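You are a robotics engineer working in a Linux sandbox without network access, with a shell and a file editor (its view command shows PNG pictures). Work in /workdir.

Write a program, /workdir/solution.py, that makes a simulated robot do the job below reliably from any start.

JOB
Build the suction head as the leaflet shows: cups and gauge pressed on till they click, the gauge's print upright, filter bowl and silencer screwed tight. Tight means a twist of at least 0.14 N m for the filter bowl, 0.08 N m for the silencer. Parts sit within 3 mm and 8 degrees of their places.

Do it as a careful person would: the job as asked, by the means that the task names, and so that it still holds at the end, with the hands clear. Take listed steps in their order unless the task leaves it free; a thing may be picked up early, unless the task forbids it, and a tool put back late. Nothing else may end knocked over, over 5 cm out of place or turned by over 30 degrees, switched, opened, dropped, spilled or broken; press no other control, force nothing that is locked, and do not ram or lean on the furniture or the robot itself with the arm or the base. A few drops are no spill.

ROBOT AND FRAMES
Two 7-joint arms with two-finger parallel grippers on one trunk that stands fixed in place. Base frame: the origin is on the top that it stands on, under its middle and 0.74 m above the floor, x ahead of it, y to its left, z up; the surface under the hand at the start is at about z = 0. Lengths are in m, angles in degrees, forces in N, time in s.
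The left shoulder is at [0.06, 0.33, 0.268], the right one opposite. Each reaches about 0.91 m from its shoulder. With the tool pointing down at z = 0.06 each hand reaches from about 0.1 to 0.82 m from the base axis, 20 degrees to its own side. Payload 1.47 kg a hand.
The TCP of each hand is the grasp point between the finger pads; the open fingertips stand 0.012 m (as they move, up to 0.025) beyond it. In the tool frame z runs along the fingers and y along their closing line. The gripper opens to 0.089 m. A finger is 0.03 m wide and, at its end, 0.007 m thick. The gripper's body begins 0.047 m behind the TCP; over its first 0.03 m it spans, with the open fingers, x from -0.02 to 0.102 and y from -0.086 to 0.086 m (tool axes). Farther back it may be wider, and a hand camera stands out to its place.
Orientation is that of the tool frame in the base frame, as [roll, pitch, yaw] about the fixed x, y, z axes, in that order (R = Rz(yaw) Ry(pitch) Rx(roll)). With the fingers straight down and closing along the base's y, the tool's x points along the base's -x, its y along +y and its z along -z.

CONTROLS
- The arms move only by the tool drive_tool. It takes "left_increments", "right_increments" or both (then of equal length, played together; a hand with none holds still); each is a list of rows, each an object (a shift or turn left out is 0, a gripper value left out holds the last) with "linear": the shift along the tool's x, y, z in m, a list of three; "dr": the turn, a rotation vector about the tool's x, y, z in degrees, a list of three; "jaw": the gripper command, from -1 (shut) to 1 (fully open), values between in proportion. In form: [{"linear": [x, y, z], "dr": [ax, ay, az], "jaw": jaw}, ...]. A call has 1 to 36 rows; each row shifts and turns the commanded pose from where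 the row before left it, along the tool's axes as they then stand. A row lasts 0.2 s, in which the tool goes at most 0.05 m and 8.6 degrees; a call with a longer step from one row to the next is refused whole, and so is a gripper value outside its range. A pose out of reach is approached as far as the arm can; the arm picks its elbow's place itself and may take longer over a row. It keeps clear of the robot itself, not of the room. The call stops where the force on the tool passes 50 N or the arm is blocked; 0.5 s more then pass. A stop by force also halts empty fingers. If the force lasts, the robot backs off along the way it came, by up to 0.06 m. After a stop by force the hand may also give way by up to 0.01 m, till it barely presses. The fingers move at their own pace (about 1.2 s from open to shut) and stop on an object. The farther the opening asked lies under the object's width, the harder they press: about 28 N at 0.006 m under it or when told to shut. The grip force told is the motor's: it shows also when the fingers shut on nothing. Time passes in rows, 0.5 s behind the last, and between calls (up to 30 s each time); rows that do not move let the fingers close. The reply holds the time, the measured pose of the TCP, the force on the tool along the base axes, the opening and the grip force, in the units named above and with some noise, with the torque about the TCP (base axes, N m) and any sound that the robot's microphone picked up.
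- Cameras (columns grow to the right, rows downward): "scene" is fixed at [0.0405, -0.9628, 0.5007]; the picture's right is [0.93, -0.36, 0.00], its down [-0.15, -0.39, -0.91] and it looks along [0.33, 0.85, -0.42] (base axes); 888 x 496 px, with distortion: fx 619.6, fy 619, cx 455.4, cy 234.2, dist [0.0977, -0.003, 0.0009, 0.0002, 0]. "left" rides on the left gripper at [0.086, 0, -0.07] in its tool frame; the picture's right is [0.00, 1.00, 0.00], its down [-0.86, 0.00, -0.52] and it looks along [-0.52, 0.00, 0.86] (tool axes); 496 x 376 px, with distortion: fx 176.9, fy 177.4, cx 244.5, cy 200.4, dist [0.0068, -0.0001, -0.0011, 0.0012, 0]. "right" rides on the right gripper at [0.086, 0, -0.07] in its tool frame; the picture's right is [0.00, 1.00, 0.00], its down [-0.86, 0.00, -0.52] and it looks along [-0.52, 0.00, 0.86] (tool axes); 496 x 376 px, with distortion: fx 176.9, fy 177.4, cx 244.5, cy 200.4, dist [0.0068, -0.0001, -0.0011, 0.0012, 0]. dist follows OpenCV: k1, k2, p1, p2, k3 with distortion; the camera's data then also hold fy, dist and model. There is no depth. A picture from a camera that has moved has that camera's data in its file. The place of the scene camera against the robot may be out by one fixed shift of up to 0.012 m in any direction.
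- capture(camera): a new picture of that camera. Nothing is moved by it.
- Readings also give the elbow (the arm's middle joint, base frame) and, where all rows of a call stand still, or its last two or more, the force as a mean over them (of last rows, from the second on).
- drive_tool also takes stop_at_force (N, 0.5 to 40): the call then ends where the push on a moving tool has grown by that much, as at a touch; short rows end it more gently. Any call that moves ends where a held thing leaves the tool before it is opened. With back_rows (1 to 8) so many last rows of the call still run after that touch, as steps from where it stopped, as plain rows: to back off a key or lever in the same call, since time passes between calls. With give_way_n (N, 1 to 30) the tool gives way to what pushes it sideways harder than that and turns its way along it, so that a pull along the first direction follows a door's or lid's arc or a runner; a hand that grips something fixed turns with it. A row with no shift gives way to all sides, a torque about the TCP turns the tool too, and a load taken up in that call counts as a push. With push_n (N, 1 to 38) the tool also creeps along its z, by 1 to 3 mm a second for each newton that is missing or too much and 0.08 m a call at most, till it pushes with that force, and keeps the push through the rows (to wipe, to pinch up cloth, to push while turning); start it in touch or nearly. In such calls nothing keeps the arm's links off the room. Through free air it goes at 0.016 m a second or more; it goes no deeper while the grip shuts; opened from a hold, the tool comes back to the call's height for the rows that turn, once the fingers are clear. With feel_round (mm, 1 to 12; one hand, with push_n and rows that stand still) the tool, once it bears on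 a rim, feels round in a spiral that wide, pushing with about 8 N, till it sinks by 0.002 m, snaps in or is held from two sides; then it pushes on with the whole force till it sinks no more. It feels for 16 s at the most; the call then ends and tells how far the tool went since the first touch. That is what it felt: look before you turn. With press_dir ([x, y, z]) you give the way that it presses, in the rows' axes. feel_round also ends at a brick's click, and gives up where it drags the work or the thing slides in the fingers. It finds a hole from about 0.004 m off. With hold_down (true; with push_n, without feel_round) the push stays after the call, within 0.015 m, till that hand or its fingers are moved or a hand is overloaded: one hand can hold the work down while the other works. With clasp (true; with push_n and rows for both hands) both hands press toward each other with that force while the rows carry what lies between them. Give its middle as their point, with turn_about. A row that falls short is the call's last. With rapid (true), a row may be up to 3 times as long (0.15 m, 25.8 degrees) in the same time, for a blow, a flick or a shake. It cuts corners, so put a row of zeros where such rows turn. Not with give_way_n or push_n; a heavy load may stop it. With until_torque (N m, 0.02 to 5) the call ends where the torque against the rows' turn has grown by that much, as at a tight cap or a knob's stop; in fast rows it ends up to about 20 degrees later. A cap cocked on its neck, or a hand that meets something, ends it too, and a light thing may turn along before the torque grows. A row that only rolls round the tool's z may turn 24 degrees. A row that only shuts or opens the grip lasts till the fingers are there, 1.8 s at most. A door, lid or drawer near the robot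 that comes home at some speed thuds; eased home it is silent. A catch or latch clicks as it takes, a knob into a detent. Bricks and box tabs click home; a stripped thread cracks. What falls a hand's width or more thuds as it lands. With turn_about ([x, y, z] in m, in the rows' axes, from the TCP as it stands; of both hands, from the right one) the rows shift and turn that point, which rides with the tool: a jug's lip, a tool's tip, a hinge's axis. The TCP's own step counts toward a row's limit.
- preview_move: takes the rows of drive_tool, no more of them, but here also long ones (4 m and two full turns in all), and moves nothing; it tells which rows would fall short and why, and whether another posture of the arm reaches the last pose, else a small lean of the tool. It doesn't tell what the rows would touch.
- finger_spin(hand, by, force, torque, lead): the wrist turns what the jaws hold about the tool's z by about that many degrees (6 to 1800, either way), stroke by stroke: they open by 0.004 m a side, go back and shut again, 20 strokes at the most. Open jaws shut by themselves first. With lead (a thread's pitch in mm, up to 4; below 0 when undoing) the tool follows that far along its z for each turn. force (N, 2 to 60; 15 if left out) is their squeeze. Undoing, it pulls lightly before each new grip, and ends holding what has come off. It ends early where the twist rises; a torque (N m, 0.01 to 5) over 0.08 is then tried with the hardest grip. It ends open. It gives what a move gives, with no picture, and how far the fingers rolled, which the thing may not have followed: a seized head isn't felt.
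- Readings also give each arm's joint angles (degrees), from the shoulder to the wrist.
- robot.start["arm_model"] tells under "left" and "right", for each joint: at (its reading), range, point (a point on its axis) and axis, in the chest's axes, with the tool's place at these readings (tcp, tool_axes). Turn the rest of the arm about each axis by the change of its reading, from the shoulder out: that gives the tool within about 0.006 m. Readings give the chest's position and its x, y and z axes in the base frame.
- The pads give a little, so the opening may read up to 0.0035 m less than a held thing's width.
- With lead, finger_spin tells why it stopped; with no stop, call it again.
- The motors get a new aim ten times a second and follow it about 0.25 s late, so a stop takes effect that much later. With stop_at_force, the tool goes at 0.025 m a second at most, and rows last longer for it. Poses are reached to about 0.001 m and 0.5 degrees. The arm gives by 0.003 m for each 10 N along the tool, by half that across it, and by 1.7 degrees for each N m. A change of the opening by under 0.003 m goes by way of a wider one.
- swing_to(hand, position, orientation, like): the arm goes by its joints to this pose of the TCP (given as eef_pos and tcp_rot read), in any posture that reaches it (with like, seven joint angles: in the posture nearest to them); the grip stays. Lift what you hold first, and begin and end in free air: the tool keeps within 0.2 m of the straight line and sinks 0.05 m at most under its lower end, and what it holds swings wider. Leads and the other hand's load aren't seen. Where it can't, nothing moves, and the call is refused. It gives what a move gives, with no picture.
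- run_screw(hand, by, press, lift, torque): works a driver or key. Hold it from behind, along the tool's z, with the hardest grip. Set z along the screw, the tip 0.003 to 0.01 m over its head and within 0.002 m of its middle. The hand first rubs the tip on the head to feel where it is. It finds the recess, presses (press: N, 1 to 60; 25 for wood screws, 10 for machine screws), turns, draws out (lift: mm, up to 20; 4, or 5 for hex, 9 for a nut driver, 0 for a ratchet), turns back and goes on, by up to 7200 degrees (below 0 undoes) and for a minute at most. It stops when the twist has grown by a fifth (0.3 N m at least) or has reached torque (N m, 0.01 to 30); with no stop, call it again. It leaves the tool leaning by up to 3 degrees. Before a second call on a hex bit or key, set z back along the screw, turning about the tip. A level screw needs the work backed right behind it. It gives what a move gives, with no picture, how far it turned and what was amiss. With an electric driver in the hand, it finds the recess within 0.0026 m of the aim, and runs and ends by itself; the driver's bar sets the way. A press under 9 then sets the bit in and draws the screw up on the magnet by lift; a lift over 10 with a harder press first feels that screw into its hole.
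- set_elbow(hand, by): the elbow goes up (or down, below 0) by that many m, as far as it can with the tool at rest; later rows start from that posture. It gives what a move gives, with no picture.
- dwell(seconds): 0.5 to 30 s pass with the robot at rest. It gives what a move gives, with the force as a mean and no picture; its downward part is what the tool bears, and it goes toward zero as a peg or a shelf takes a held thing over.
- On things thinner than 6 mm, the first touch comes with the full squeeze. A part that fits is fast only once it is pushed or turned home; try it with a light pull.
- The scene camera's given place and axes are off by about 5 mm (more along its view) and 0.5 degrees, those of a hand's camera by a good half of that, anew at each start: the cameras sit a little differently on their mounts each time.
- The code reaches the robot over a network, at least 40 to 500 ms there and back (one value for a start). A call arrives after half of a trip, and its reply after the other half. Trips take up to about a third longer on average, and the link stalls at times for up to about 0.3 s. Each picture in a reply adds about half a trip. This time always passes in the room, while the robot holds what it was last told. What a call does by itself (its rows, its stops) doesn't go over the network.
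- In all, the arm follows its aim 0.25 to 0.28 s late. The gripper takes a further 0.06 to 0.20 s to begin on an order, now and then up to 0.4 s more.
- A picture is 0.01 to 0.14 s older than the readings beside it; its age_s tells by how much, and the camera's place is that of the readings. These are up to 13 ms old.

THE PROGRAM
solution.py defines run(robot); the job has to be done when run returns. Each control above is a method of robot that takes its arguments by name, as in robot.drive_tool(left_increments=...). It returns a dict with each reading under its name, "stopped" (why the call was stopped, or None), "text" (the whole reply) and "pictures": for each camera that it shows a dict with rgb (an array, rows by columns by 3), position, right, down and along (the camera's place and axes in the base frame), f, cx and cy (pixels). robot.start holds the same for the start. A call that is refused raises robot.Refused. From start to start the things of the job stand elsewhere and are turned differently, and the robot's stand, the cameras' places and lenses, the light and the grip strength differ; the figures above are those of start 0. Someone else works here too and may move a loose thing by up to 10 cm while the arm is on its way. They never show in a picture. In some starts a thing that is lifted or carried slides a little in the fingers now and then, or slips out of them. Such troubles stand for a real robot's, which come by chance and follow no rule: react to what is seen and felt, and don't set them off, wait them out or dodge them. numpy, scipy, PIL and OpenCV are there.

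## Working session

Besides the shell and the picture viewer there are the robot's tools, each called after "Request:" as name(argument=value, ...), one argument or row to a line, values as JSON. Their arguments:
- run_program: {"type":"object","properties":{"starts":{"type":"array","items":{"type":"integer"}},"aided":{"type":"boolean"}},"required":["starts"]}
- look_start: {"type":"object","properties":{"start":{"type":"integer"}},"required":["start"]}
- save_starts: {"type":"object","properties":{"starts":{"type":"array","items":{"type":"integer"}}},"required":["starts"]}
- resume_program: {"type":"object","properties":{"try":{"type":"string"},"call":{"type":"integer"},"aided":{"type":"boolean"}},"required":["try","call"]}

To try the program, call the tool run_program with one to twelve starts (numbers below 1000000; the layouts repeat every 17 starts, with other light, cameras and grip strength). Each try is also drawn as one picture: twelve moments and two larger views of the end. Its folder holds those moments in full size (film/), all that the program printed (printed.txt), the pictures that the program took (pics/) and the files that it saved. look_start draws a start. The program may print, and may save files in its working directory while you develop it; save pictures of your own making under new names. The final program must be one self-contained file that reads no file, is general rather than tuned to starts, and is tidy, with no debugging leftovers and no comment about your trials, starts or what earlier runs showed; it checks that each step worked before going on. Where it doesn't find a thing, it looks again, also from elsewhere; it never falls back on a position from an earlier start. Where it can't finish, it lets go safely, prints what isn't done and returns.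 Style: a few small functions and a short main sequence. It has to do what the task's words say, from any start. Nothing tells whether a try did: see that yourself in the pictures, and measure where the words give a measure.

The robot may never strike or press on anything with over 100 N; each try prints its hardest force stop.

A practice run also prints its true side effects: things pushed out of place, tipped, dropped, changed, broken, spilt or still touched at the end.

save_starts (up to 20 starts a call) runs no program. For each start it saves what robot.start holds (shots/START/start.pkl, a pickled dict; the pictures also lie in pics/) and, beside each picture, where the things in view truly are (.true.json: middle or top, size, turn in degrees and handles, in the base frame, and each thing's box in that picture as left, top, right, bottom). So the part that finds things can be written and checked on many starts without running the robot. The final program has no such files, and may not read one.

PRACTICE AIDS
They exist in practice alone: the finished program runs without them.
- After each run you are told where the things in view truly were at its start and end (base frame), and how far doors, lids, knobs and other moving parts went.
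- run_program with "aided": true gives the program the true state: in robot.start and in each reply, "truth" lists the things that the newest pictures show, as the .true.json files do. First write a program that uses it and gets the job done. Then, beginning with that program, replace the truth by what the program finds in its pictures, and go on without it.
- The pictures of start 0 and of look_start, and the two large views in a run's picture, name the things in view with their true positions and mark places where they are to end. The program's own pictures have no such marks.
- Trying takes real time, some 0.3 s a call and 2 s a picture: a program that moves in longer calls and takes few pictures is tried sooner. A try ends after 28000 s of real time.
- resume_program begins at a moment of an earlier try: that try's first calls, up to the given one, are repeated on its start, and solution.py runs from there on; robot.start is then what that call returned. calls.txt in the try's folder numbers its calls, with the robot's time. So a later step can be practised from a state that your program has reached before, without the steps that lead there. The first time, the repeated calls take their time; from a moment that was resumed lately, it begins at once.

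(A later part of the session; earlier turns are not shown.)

View /workdir/view/scenes0.png

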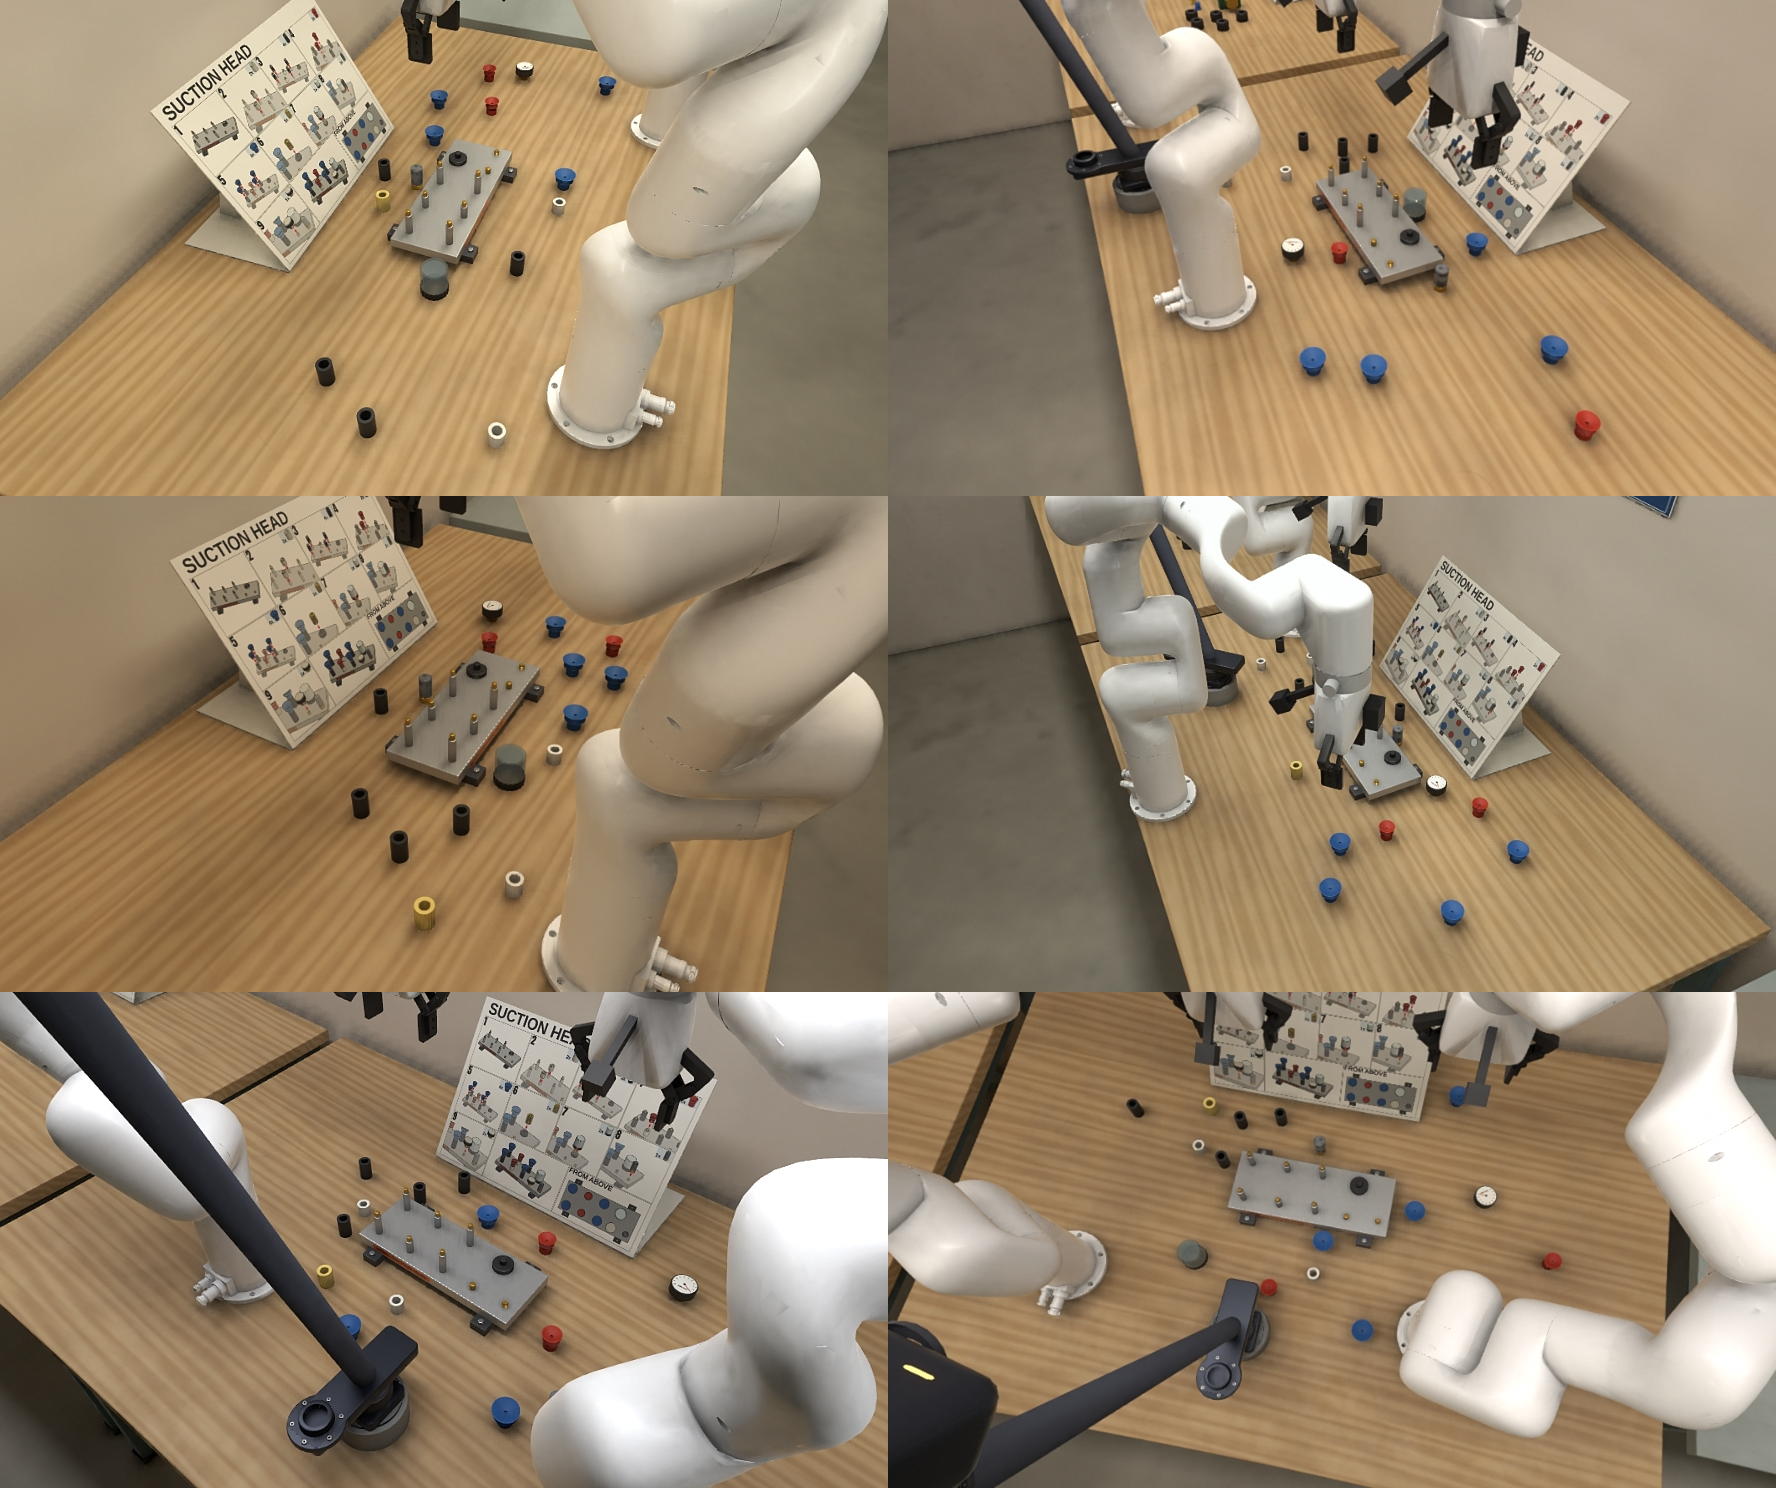

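View /workdir/view/leaf.png

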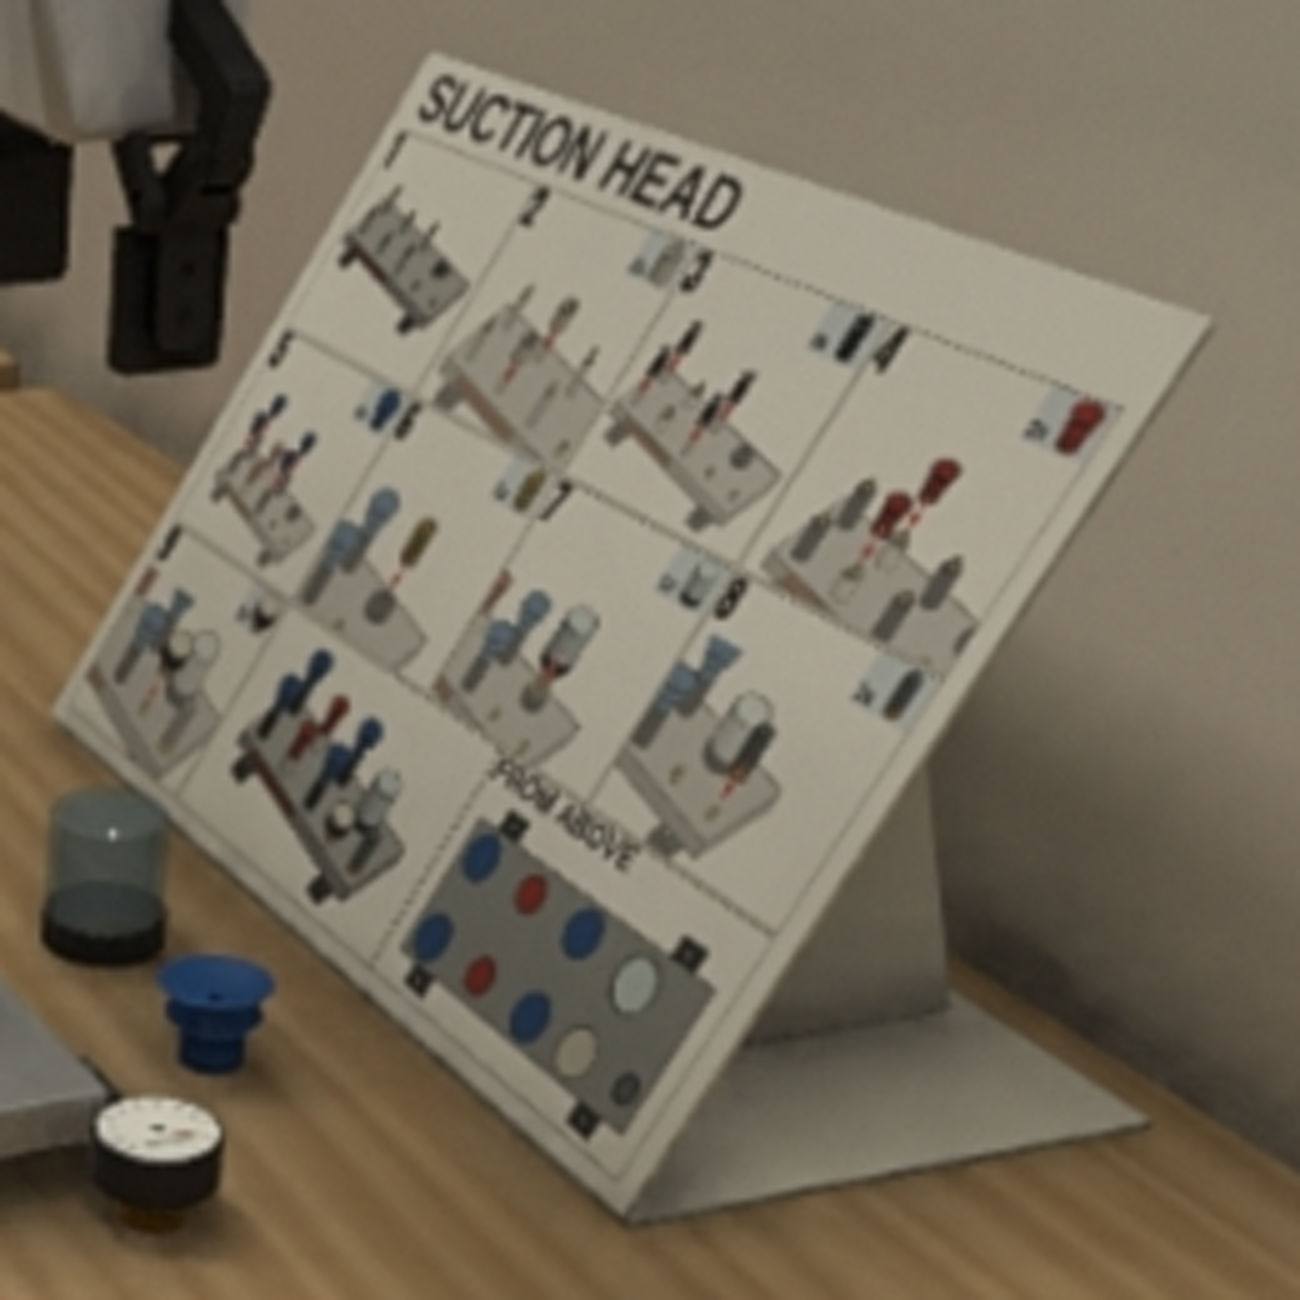

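View /workdir/view/scenes1.png

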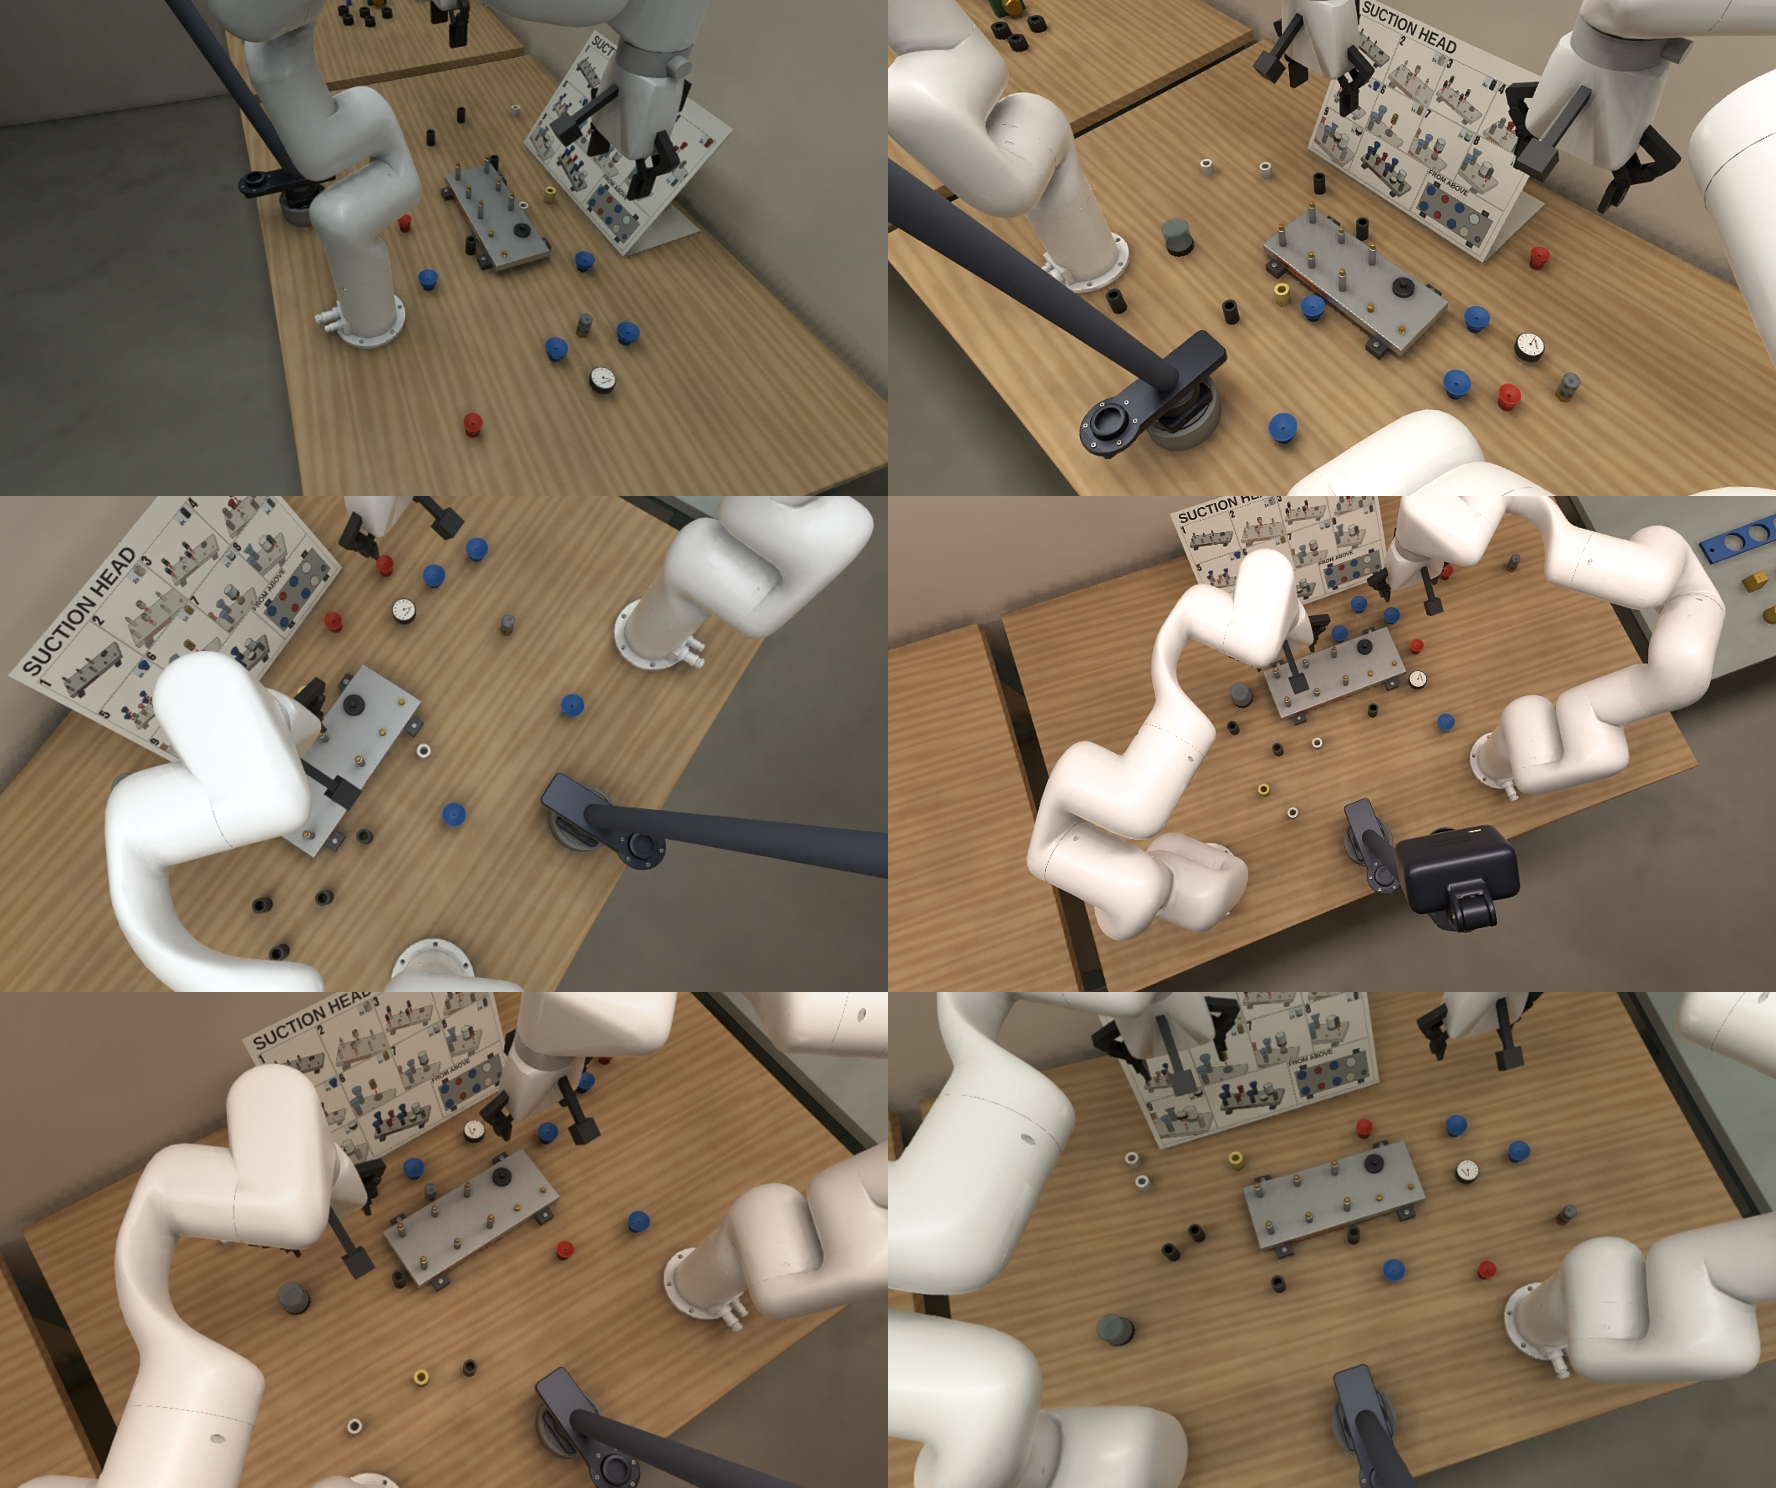

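View /workdir/view/scenes2.png

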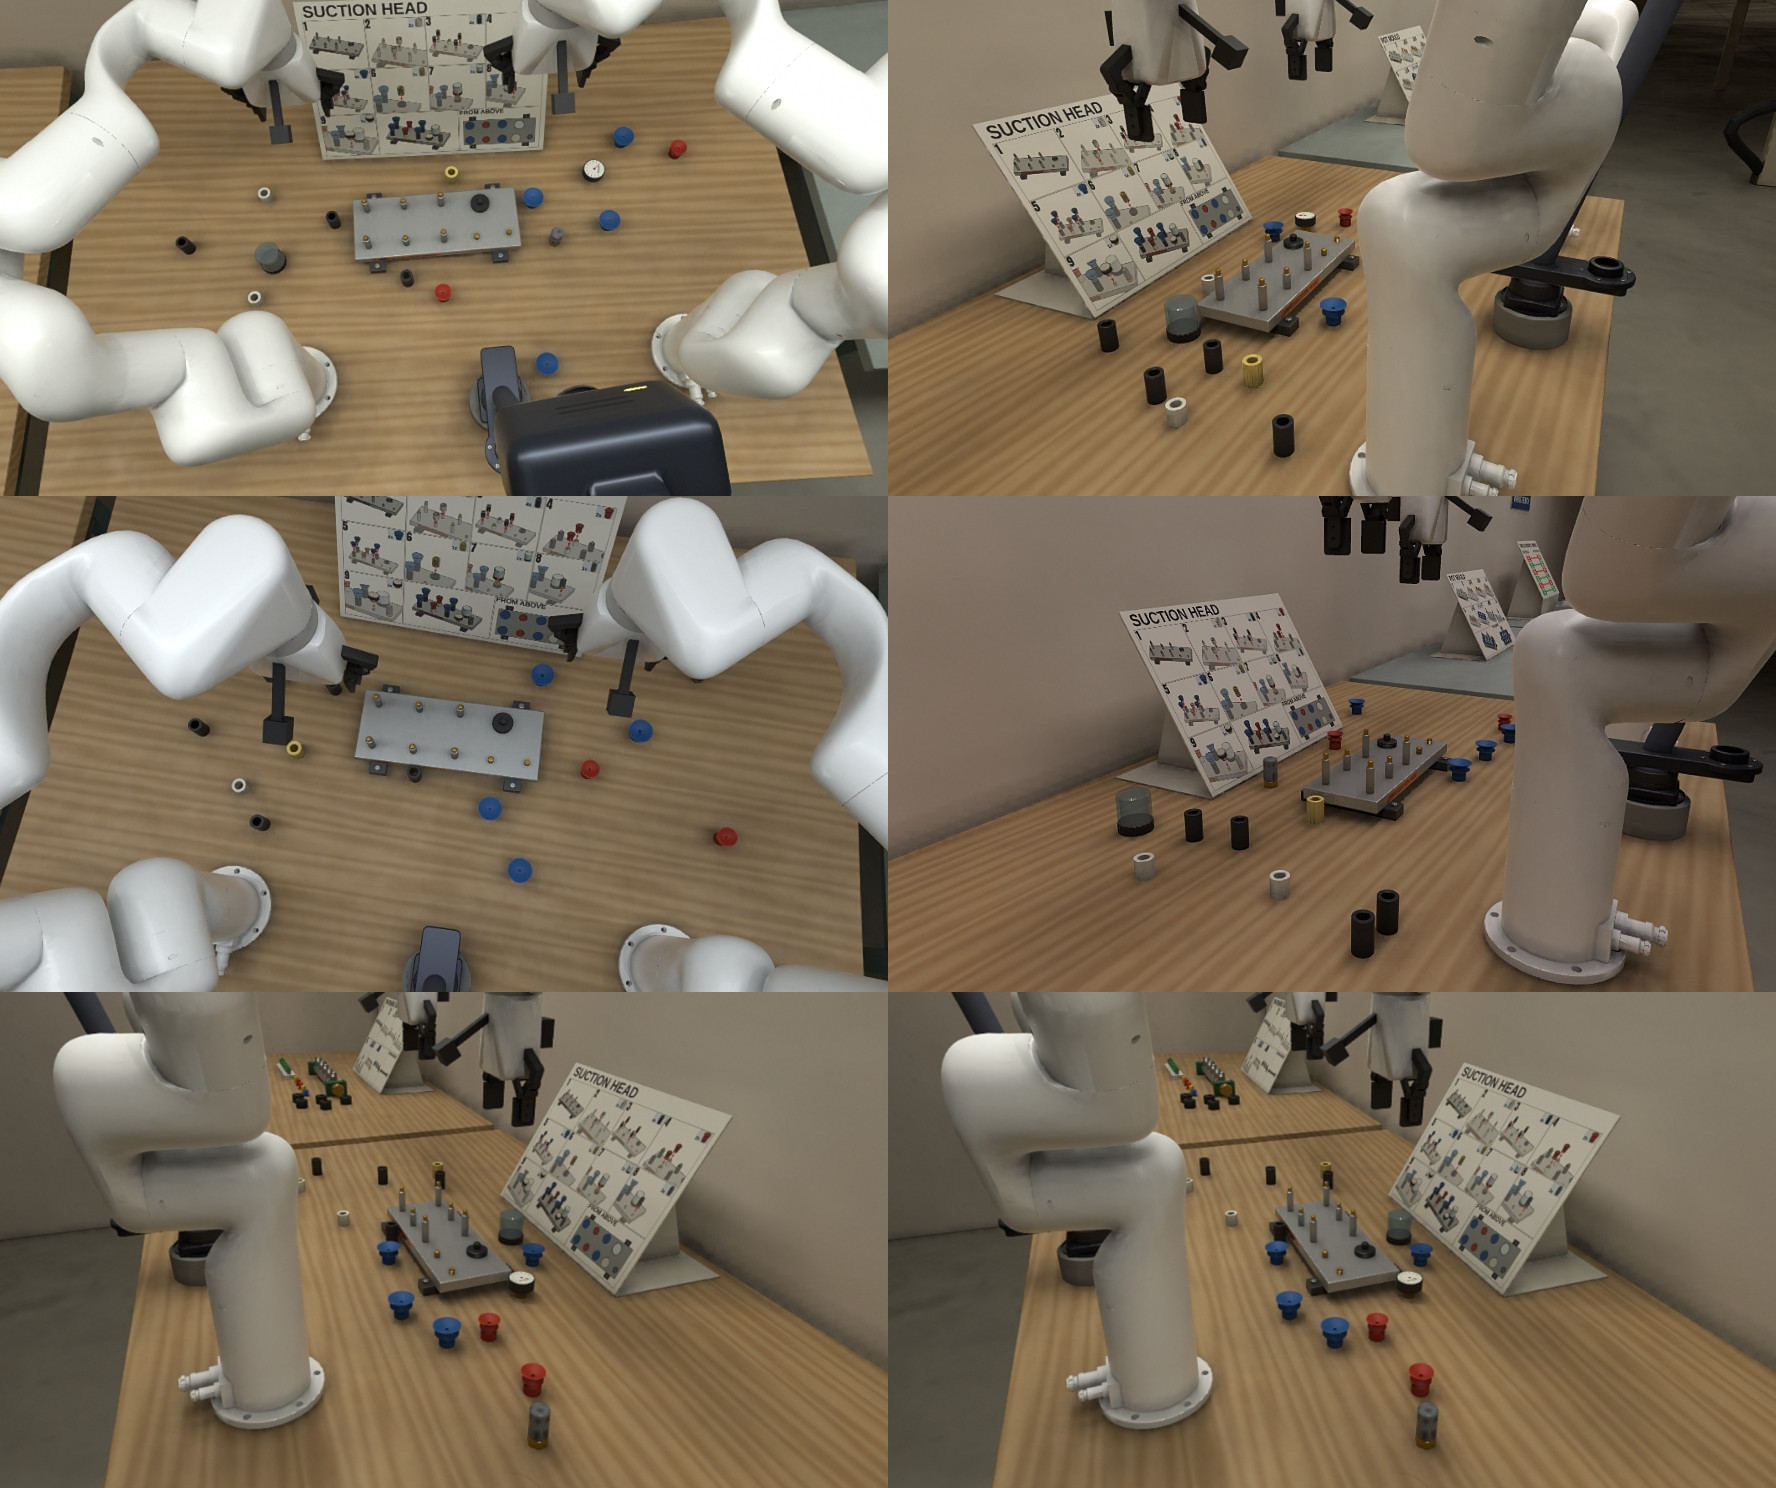

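```bash
cd /workdir; python3 -c "
import json,pickle,numpy as np
import collections
allp=collections.defaultdict(list)
for i in range(17):
    s=pickle.load(open(f'shots/{i}/start.pkl','rb'))
    th={}
    for c in ('scene','left','right'):
        for t in json.load(open(f'shots/{i}/pics/000_{c}.true.json'))['things']:
            th[(t['name'],tuple(t['centre']))]=t
    print(i,len(th),s['left_eef_pos'],s['right_eef_pos'],s['left_tcp_rot'],s['chest position'],s['chest axes'][0],[round(s['pictures'][c]['f']) for c in ('scene','left','right')], s['pictures']['left']['rgb'].shape)
    for t in th.values(): allp[t['name']].append(t['centre']+[t['yaw'],t['tilt']])
for k,v in allp.items():
    v=np.array(v); print(k,len(v),v.min(0),v.max(0))
"
```

```text
0 16 [0.418, 0.1988, 0.2961] [0.4276, -0.1768, 0.2727] [-180.0, 0.0, 180.0] [0.0002, -0.0001, 0.2681] [1.0, 0.0004, 0.0] [620, 177, 177] (376, 496, 3)
1 16 [0.3819, 0.0865, 0.3454] [0.3804, -0.2632, 0.3424] [180.0, 0.0, -180.0] [-0.0, -0.0001, 0.2679] [1.0, 0.0004, 0.0] [613, 177, 177] (376, 496, 3)
2 16 [0.3882, -0.0498, 0.2852] [0.3463, -0.5391, 0.3584] [180.0, 0.0, 180.0] [-0.0002, -0.0, 0.268] [1.0, 0.0, 0.0] [626, 177, 177] (376, 496, 3)
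3 16 [0.3618, 0.1501, 0.3753] [0.357, -0.161, 0.3713] [180.0, 0.0, -180.0] [-0.0, 0.0001, 0.268] [1.0, 0.0, 0.0] [672, 177, 177] (376, 496, 3)
4 16 [0.3189, 0.0305, 0.3805] [0.4615, -0.3968, 0.3004] [-180.0, 0.0, -180.0] [0.0001, 0.0001, 0.2679] [1.0, 0.0, 0.0] [686, 177, 177] (376, 496, 3)
5 16 [0.3293, 0.2117, 0.3703] [0.3757, -0.1111, 0.3472] [180.0, 0.0, 180.0] [-0.0001, 0.0001, 0.2679] [1.0, 0.0004, 0.0] [665, 177, 177] (376, 496, 3)
6 16 [0.3882, 0.0506, 0.3231] [0.3677, -0.2802, 0.3752] [180.0, 0.0, -180.0] [-0.0, 0.0002, 0.2679] [1.0, 0.0004, 0.0] [587, 177, 177] (376, 496, 3)
7 16 [0.3175, -0.043, 0.3806] [0.4028, -0.4686, 0.3596] [180.0, 0.0, -180.0] [-0.0, -0.0001, 0.2678] [1.0, 0.0, 0.0] [529, 177, 177] (376, 496, 3)
8 16 [0.3809, 0.0917, 0.2923] [0.3791, -0.2653, 0.3588] [-180.0, 0.0, 180.0] [-0.0, 0.0001, 0.2679] [1.0, 0.0004, 0.0] [609, 177, 177] (376, 496, 3)
9 16 [0.3497, 0.1761, 0.3275] [0.438, -0.1493, 0.282] [-180.0, 0.0, -180.0] [-0.0, 0.0001, 0.2681] [1.0, 0.0004, 0.0] [686, 177, 177] (376, 496, 3)
10 16 [0.3181, 0.0404, 0.3717] [0.3991, -0.2342, 0.2737] [180.0, 0.0, -180.0] [-0.0003, -0.0002, 0.2679] [1.0, 0.0004, 0.0] [686, 177, 177] (376, 496, 3)
11 16 [0.3544, 0.1664, 0.3551] [0.3621, -0.149, 0.313] [-180.0, 0.0, 180.0] [-0.0001, -0.0001, 0.2682] [1.0, 0.0004, 0.0] [665, 177, 177] (376, 496, 3)
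12 16 [0.4875, 0.092, 0.3461] [0.4421, -0.2979, 0.2763] [180.0, 0.0, -179.9] [0.0001, 0.0, 0.2678] [1.0, 0.0004, 0.0] [636, 177, 177] (376, 496, 3)
13 16 [0.4313, 0.2777, 0.2716] [0.3821, -0.0853, 0.3783] [-180.0, 0.0, -179.9] [0.0001, -0.0, 0.2679] [1.0, 0.0004, 0.0] [686, 177, 177] (376, 496, 3)
14 14 [0.413, 0.2086, 0.2986] [0.4246, -0.1839, 0.3065] [180.0, 0.0, -180.0] [-0.0001, -0.0001, 0.268] [1.0, 0.0004, 0.0] [622, 177, 177] (376, 496, 3)
15 16 [0.3445, 0.1865, 0.3458] [0.4322, -0.1665, 0.305] [-180.0, 0.0, -179.9] [0.0001, -0.0, 0.2681] [1.0, 0.0004, 0.0] [686, 177, 177] (376, 496, 3)
16 16 [0.3469, 0.1815, 0.3649] [0.3744, -0.1153, 0.3165] [-180.0, 0.0, 180.0] [0.0001, -0.0002, 0.2681] [1.0, 0.0004, 0.0] [633, 177, 177] (376, 496, 3)
long spacer sleeve 67 [ 4.00e-02 -2.38e-01  1.90e-02 -1.63e+02  0.00e+00] [5.22e-01 5.26e-01 1.90e-02 1.79e+02 0.00e+00]
short spacer sleeve 34 [ 5.80e-02 -1.69e-01  1.20e-02 -1.67e+02  0.00e+00] [5.89e-01 4.25e-01 1.20e-02 1.64e+02 0.00e+00]
filter element 16 [ 1.22e-01 -1.88e-01  1.70e-02 -1.67e+02  0.00e+00] [5.13e-01 3.78e-01 1.70e-02 1.77e+02 0.00e+00]
large suction cup 66 [ 4.10e-02 -6.38e-01  1.50e-02 -1.78e+02  0.00e+00] [7.32e-01 1.14e-01 1.50e-02 1.79e+02 0.00e+00]
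small suction cup 33 [ 8.40e-02 -7.54e-01  1.50e-02 -1.54e+02  0.00e+00] [6.48e-01 7.80e-02 1.50e-02 1.63e+02 0.00e+00]
filter bowl 17 [ 1.05e-01 -2.59e-01  2.60e-02 -1.79e+02  0.00e+00] [6.06e-01 4.20e-01 2.60e-02 1.65e+02 0.00e+00]
silencer 16 [ 1.52e-01 -5.49e-01  2.30e-02 -1.33e+02  0.00e+00] [5.30e-01 1.26e-01 2.30e-02 1.64e+02 0.00e+00]
vacuum gauge 17 [ 1.45e-01 -5.90e-01  1.50e-02 -1.60e+02  0.00e+00] [ 6.21e-01 -4.00e-03  1.50e-02  1.67e+02  0.00e+00]
leaflet 4 [  0.566  -0.223   0.133 -92.      0.   ] [ 6.64e-01  7.10e-02  1.33e-01 -8.90e+01  0.00e+00]
```

Request:
look_start(
  start=13,
)

```text
clock: 0.0
left_eef_pos: [0.4313, 0.2777, 0.2716]
left_tcp_rot: [-180.0, 0.0, -179.9]
left_contact_force: [0.3, 0.8, 0.7]
left_ft_torque: [-0.01, 0.02, 0.02]
left_width: 0.0888
left_grip_force: 0.2
left_joint angles: [69.0, -33.4, -49.5, 128.2, -25.5, 76.3, -149.0]
left_elbow: [0.0517, 0.4686, 0.531]
right_eef_pos: [0.3821, -0.0853, 0.3783]
right_tcp_rot: [180.0, 0.0, -180.0]
right_contact_force: [-0.9, 0.2, -0.7]
right_ft_torque: [0.02, 0.01, 0.01]
right_width: 0.0886
right_grip_force: 0.0
right_joint angles: [44.0, -13.6, -5.7, 106.4, -1.3, 87.1, -141.6]
right_elbow: [0.0532, -0.3457, 0.5637]
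chest position: [0.0001, -0.0, 0.2679]
chest axes: [[1.0, 0.0004, 0.0], [-0.0004, 1.0, 0.0], [0.0, 0.0, 1.0]]
pictures: runs/002_start13/pics/000_scene.png, runs/002_start13/pics/000_right.png, runs/002_start13/pics/000_left.png
```

```bash
cd /workdir; python3 -c "import matplotlib; print(matplotlib.__version__)"; pip list 2>/dev/null; cat > dev/layouts.py <<'E'
import json,pickle,numpy as np,cv2
col={'long spacer sleeve':(0,0,0),'short spacer sleeve':(180,180,180),'filter element':(0,200,220),'large suction cup':(255,80,0),'small suction cup':(0,0,255),'filter bowl':(120,140,100),'silencer':(200,0,200),'vacuum gauge':(0,160,0),'leaflet':(50,50,120)}
tiles=[]
for i in range(17):
    th={}
    for c in ('scene','left','right'):
        for t in json.load(open(f'shots/{i}/pics/000_{c}.true.json'))['things']:
            th[(t['name'],tuple(t['centre']))]=t
    im=np.full((270,450,3),255,np.uint8)
    P=lambda x,y:(int((0.65-y)*300),int((0.8-x)*300))
    for t in th.values():
        if t['name']=='leaflet': print(i,t)
        cv2.circle(im,P(*t['centre'][:2]),int(max(3,t['size'][0]*150)) if t['name']!='leaflet' else 3,col[t['name']],-1)
    for y in (.33,-.33): cv2.circle(im,P(.06,y),19,(0,0,0),1)
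    cv2.circle(im,P(0,0),15,(0,0,0),1)
    cv2.putText(im,str(i),(5,20),0,.7,(0,0,0),2)
    cv2.rectangle(im,(0,0),(449,269),(0,0,0),1)
    tiles.append(im)
    P2=np.array([t['centre'][:2] for t in th.values() if t['name']!='leaflet'])
    d=np.linalg.norm(P2[:,None]-P2[None],axis=2)+np.eye(len(P2))
    print(i,'min dist',d.min().round(3))
tiles+= [tiles[0]*0]*3
cv2.imwrite('view/layouts.png',np.vstack([np.hstack(tiles[k:k+4]) for k in range(0,20,4)]))
E
python3 dev/layouts.py
```

```text
0 min dist 0.058
1 min dist 0.067
2 {'name': 'leaflet', 'centre': [0.664, -0.223, 0.133], 'size': [0.42, 0.193, 0.265], 'yaw': -91.0, 'tilt': 0, 'foot_top_z': [0.0, 0.265], 'box': [275, 215, 497, 349]}
2 min dist 0.067
3 min dist 0.074
4 min dist 0.066
5 min dist 0.057
6 min dist 0.054
7 min dist 0.072
8 min dist 0.056
9 min dist 0.074
10 min dist 0.075
11 min dist 0.058
12 {'name': 'leaflet', 'centre': [0.656, -0.008, 0.133], 'size': [0.42, 0.193, 0.265], 'yaw': -89.0, 'tilt': 0, 'foot_top_z': [0.0, 0.265], 'box': [273, 197, 512, 387]}
12 min dist 0.049
13 {'name': 'leaflet', 'centre': [0.566, 0.071, 0.133], 'size': [0.42, 0.193, 0.265], 'yaw': -92.0, 'tilt': 0, 'foot_top_z': [0.0, 0.265], 'box': [214, 167, 444, 305]}
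13 min dist 0.069
14 {'name': 'leaflet', 'centre': [0.663, 0.016, 0.133], 'size': [0.42, 0.193, 0.265], 'yaw': -90.0, 'tilt': 0, 'foot_top_z': [0.0, 0.265], 'box': [239, 199, 497, 362]}
14 min dist 0.05
15 min dist 0.069
16 min dist 0.043Traceback (most recent call last):
  File "<string>", line 1, in <module>
    import matplotlib; print(matplotlib.__version__)
    ^^^^^^^^^^^^^^^^^
ModuleNotFoundError: No module named 'matplotlib'
```

View /workdir/view/layouts.png

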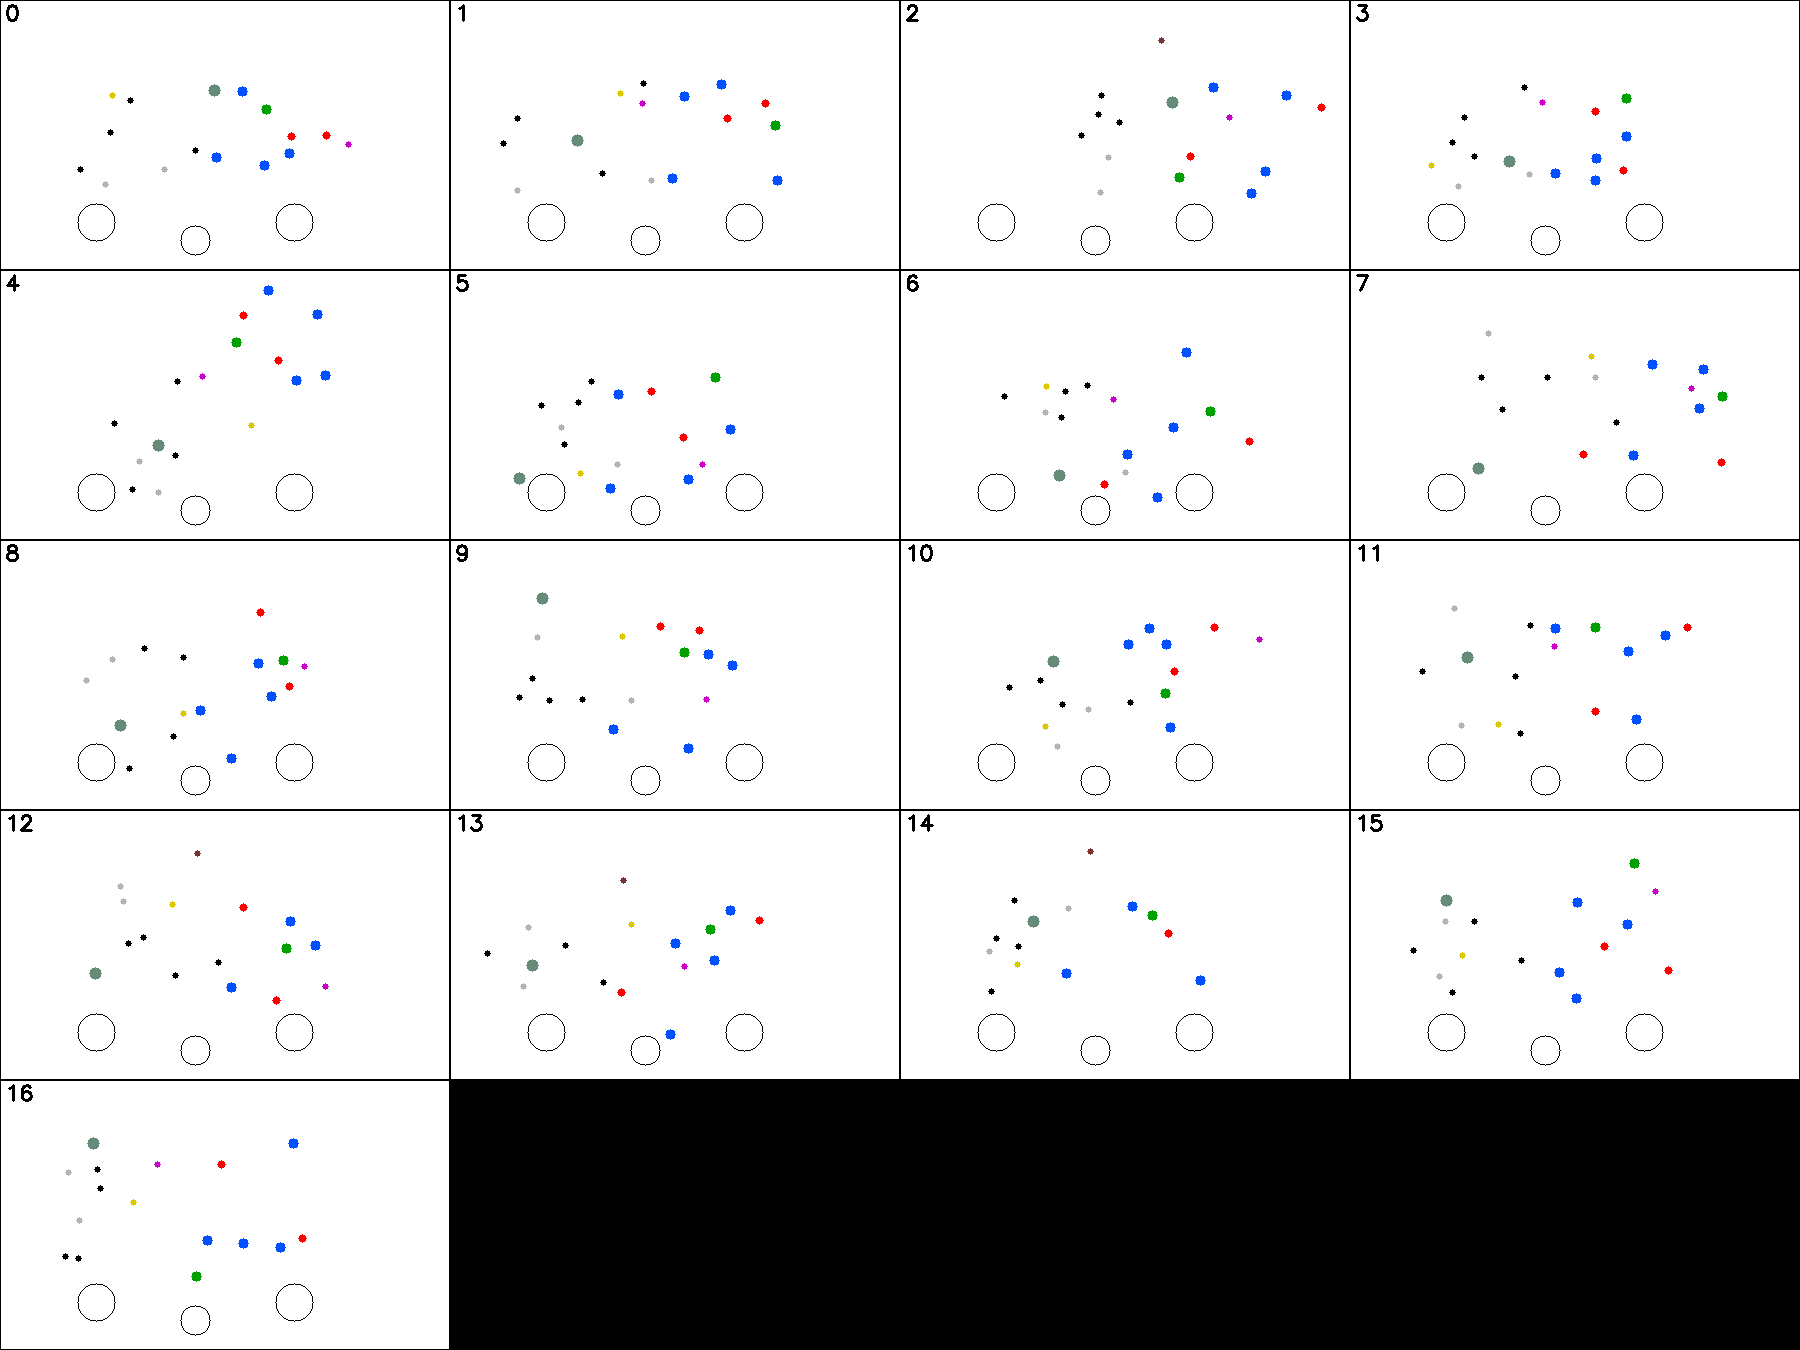

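View /workdir/runs/002_start13/pics/000_scene.png

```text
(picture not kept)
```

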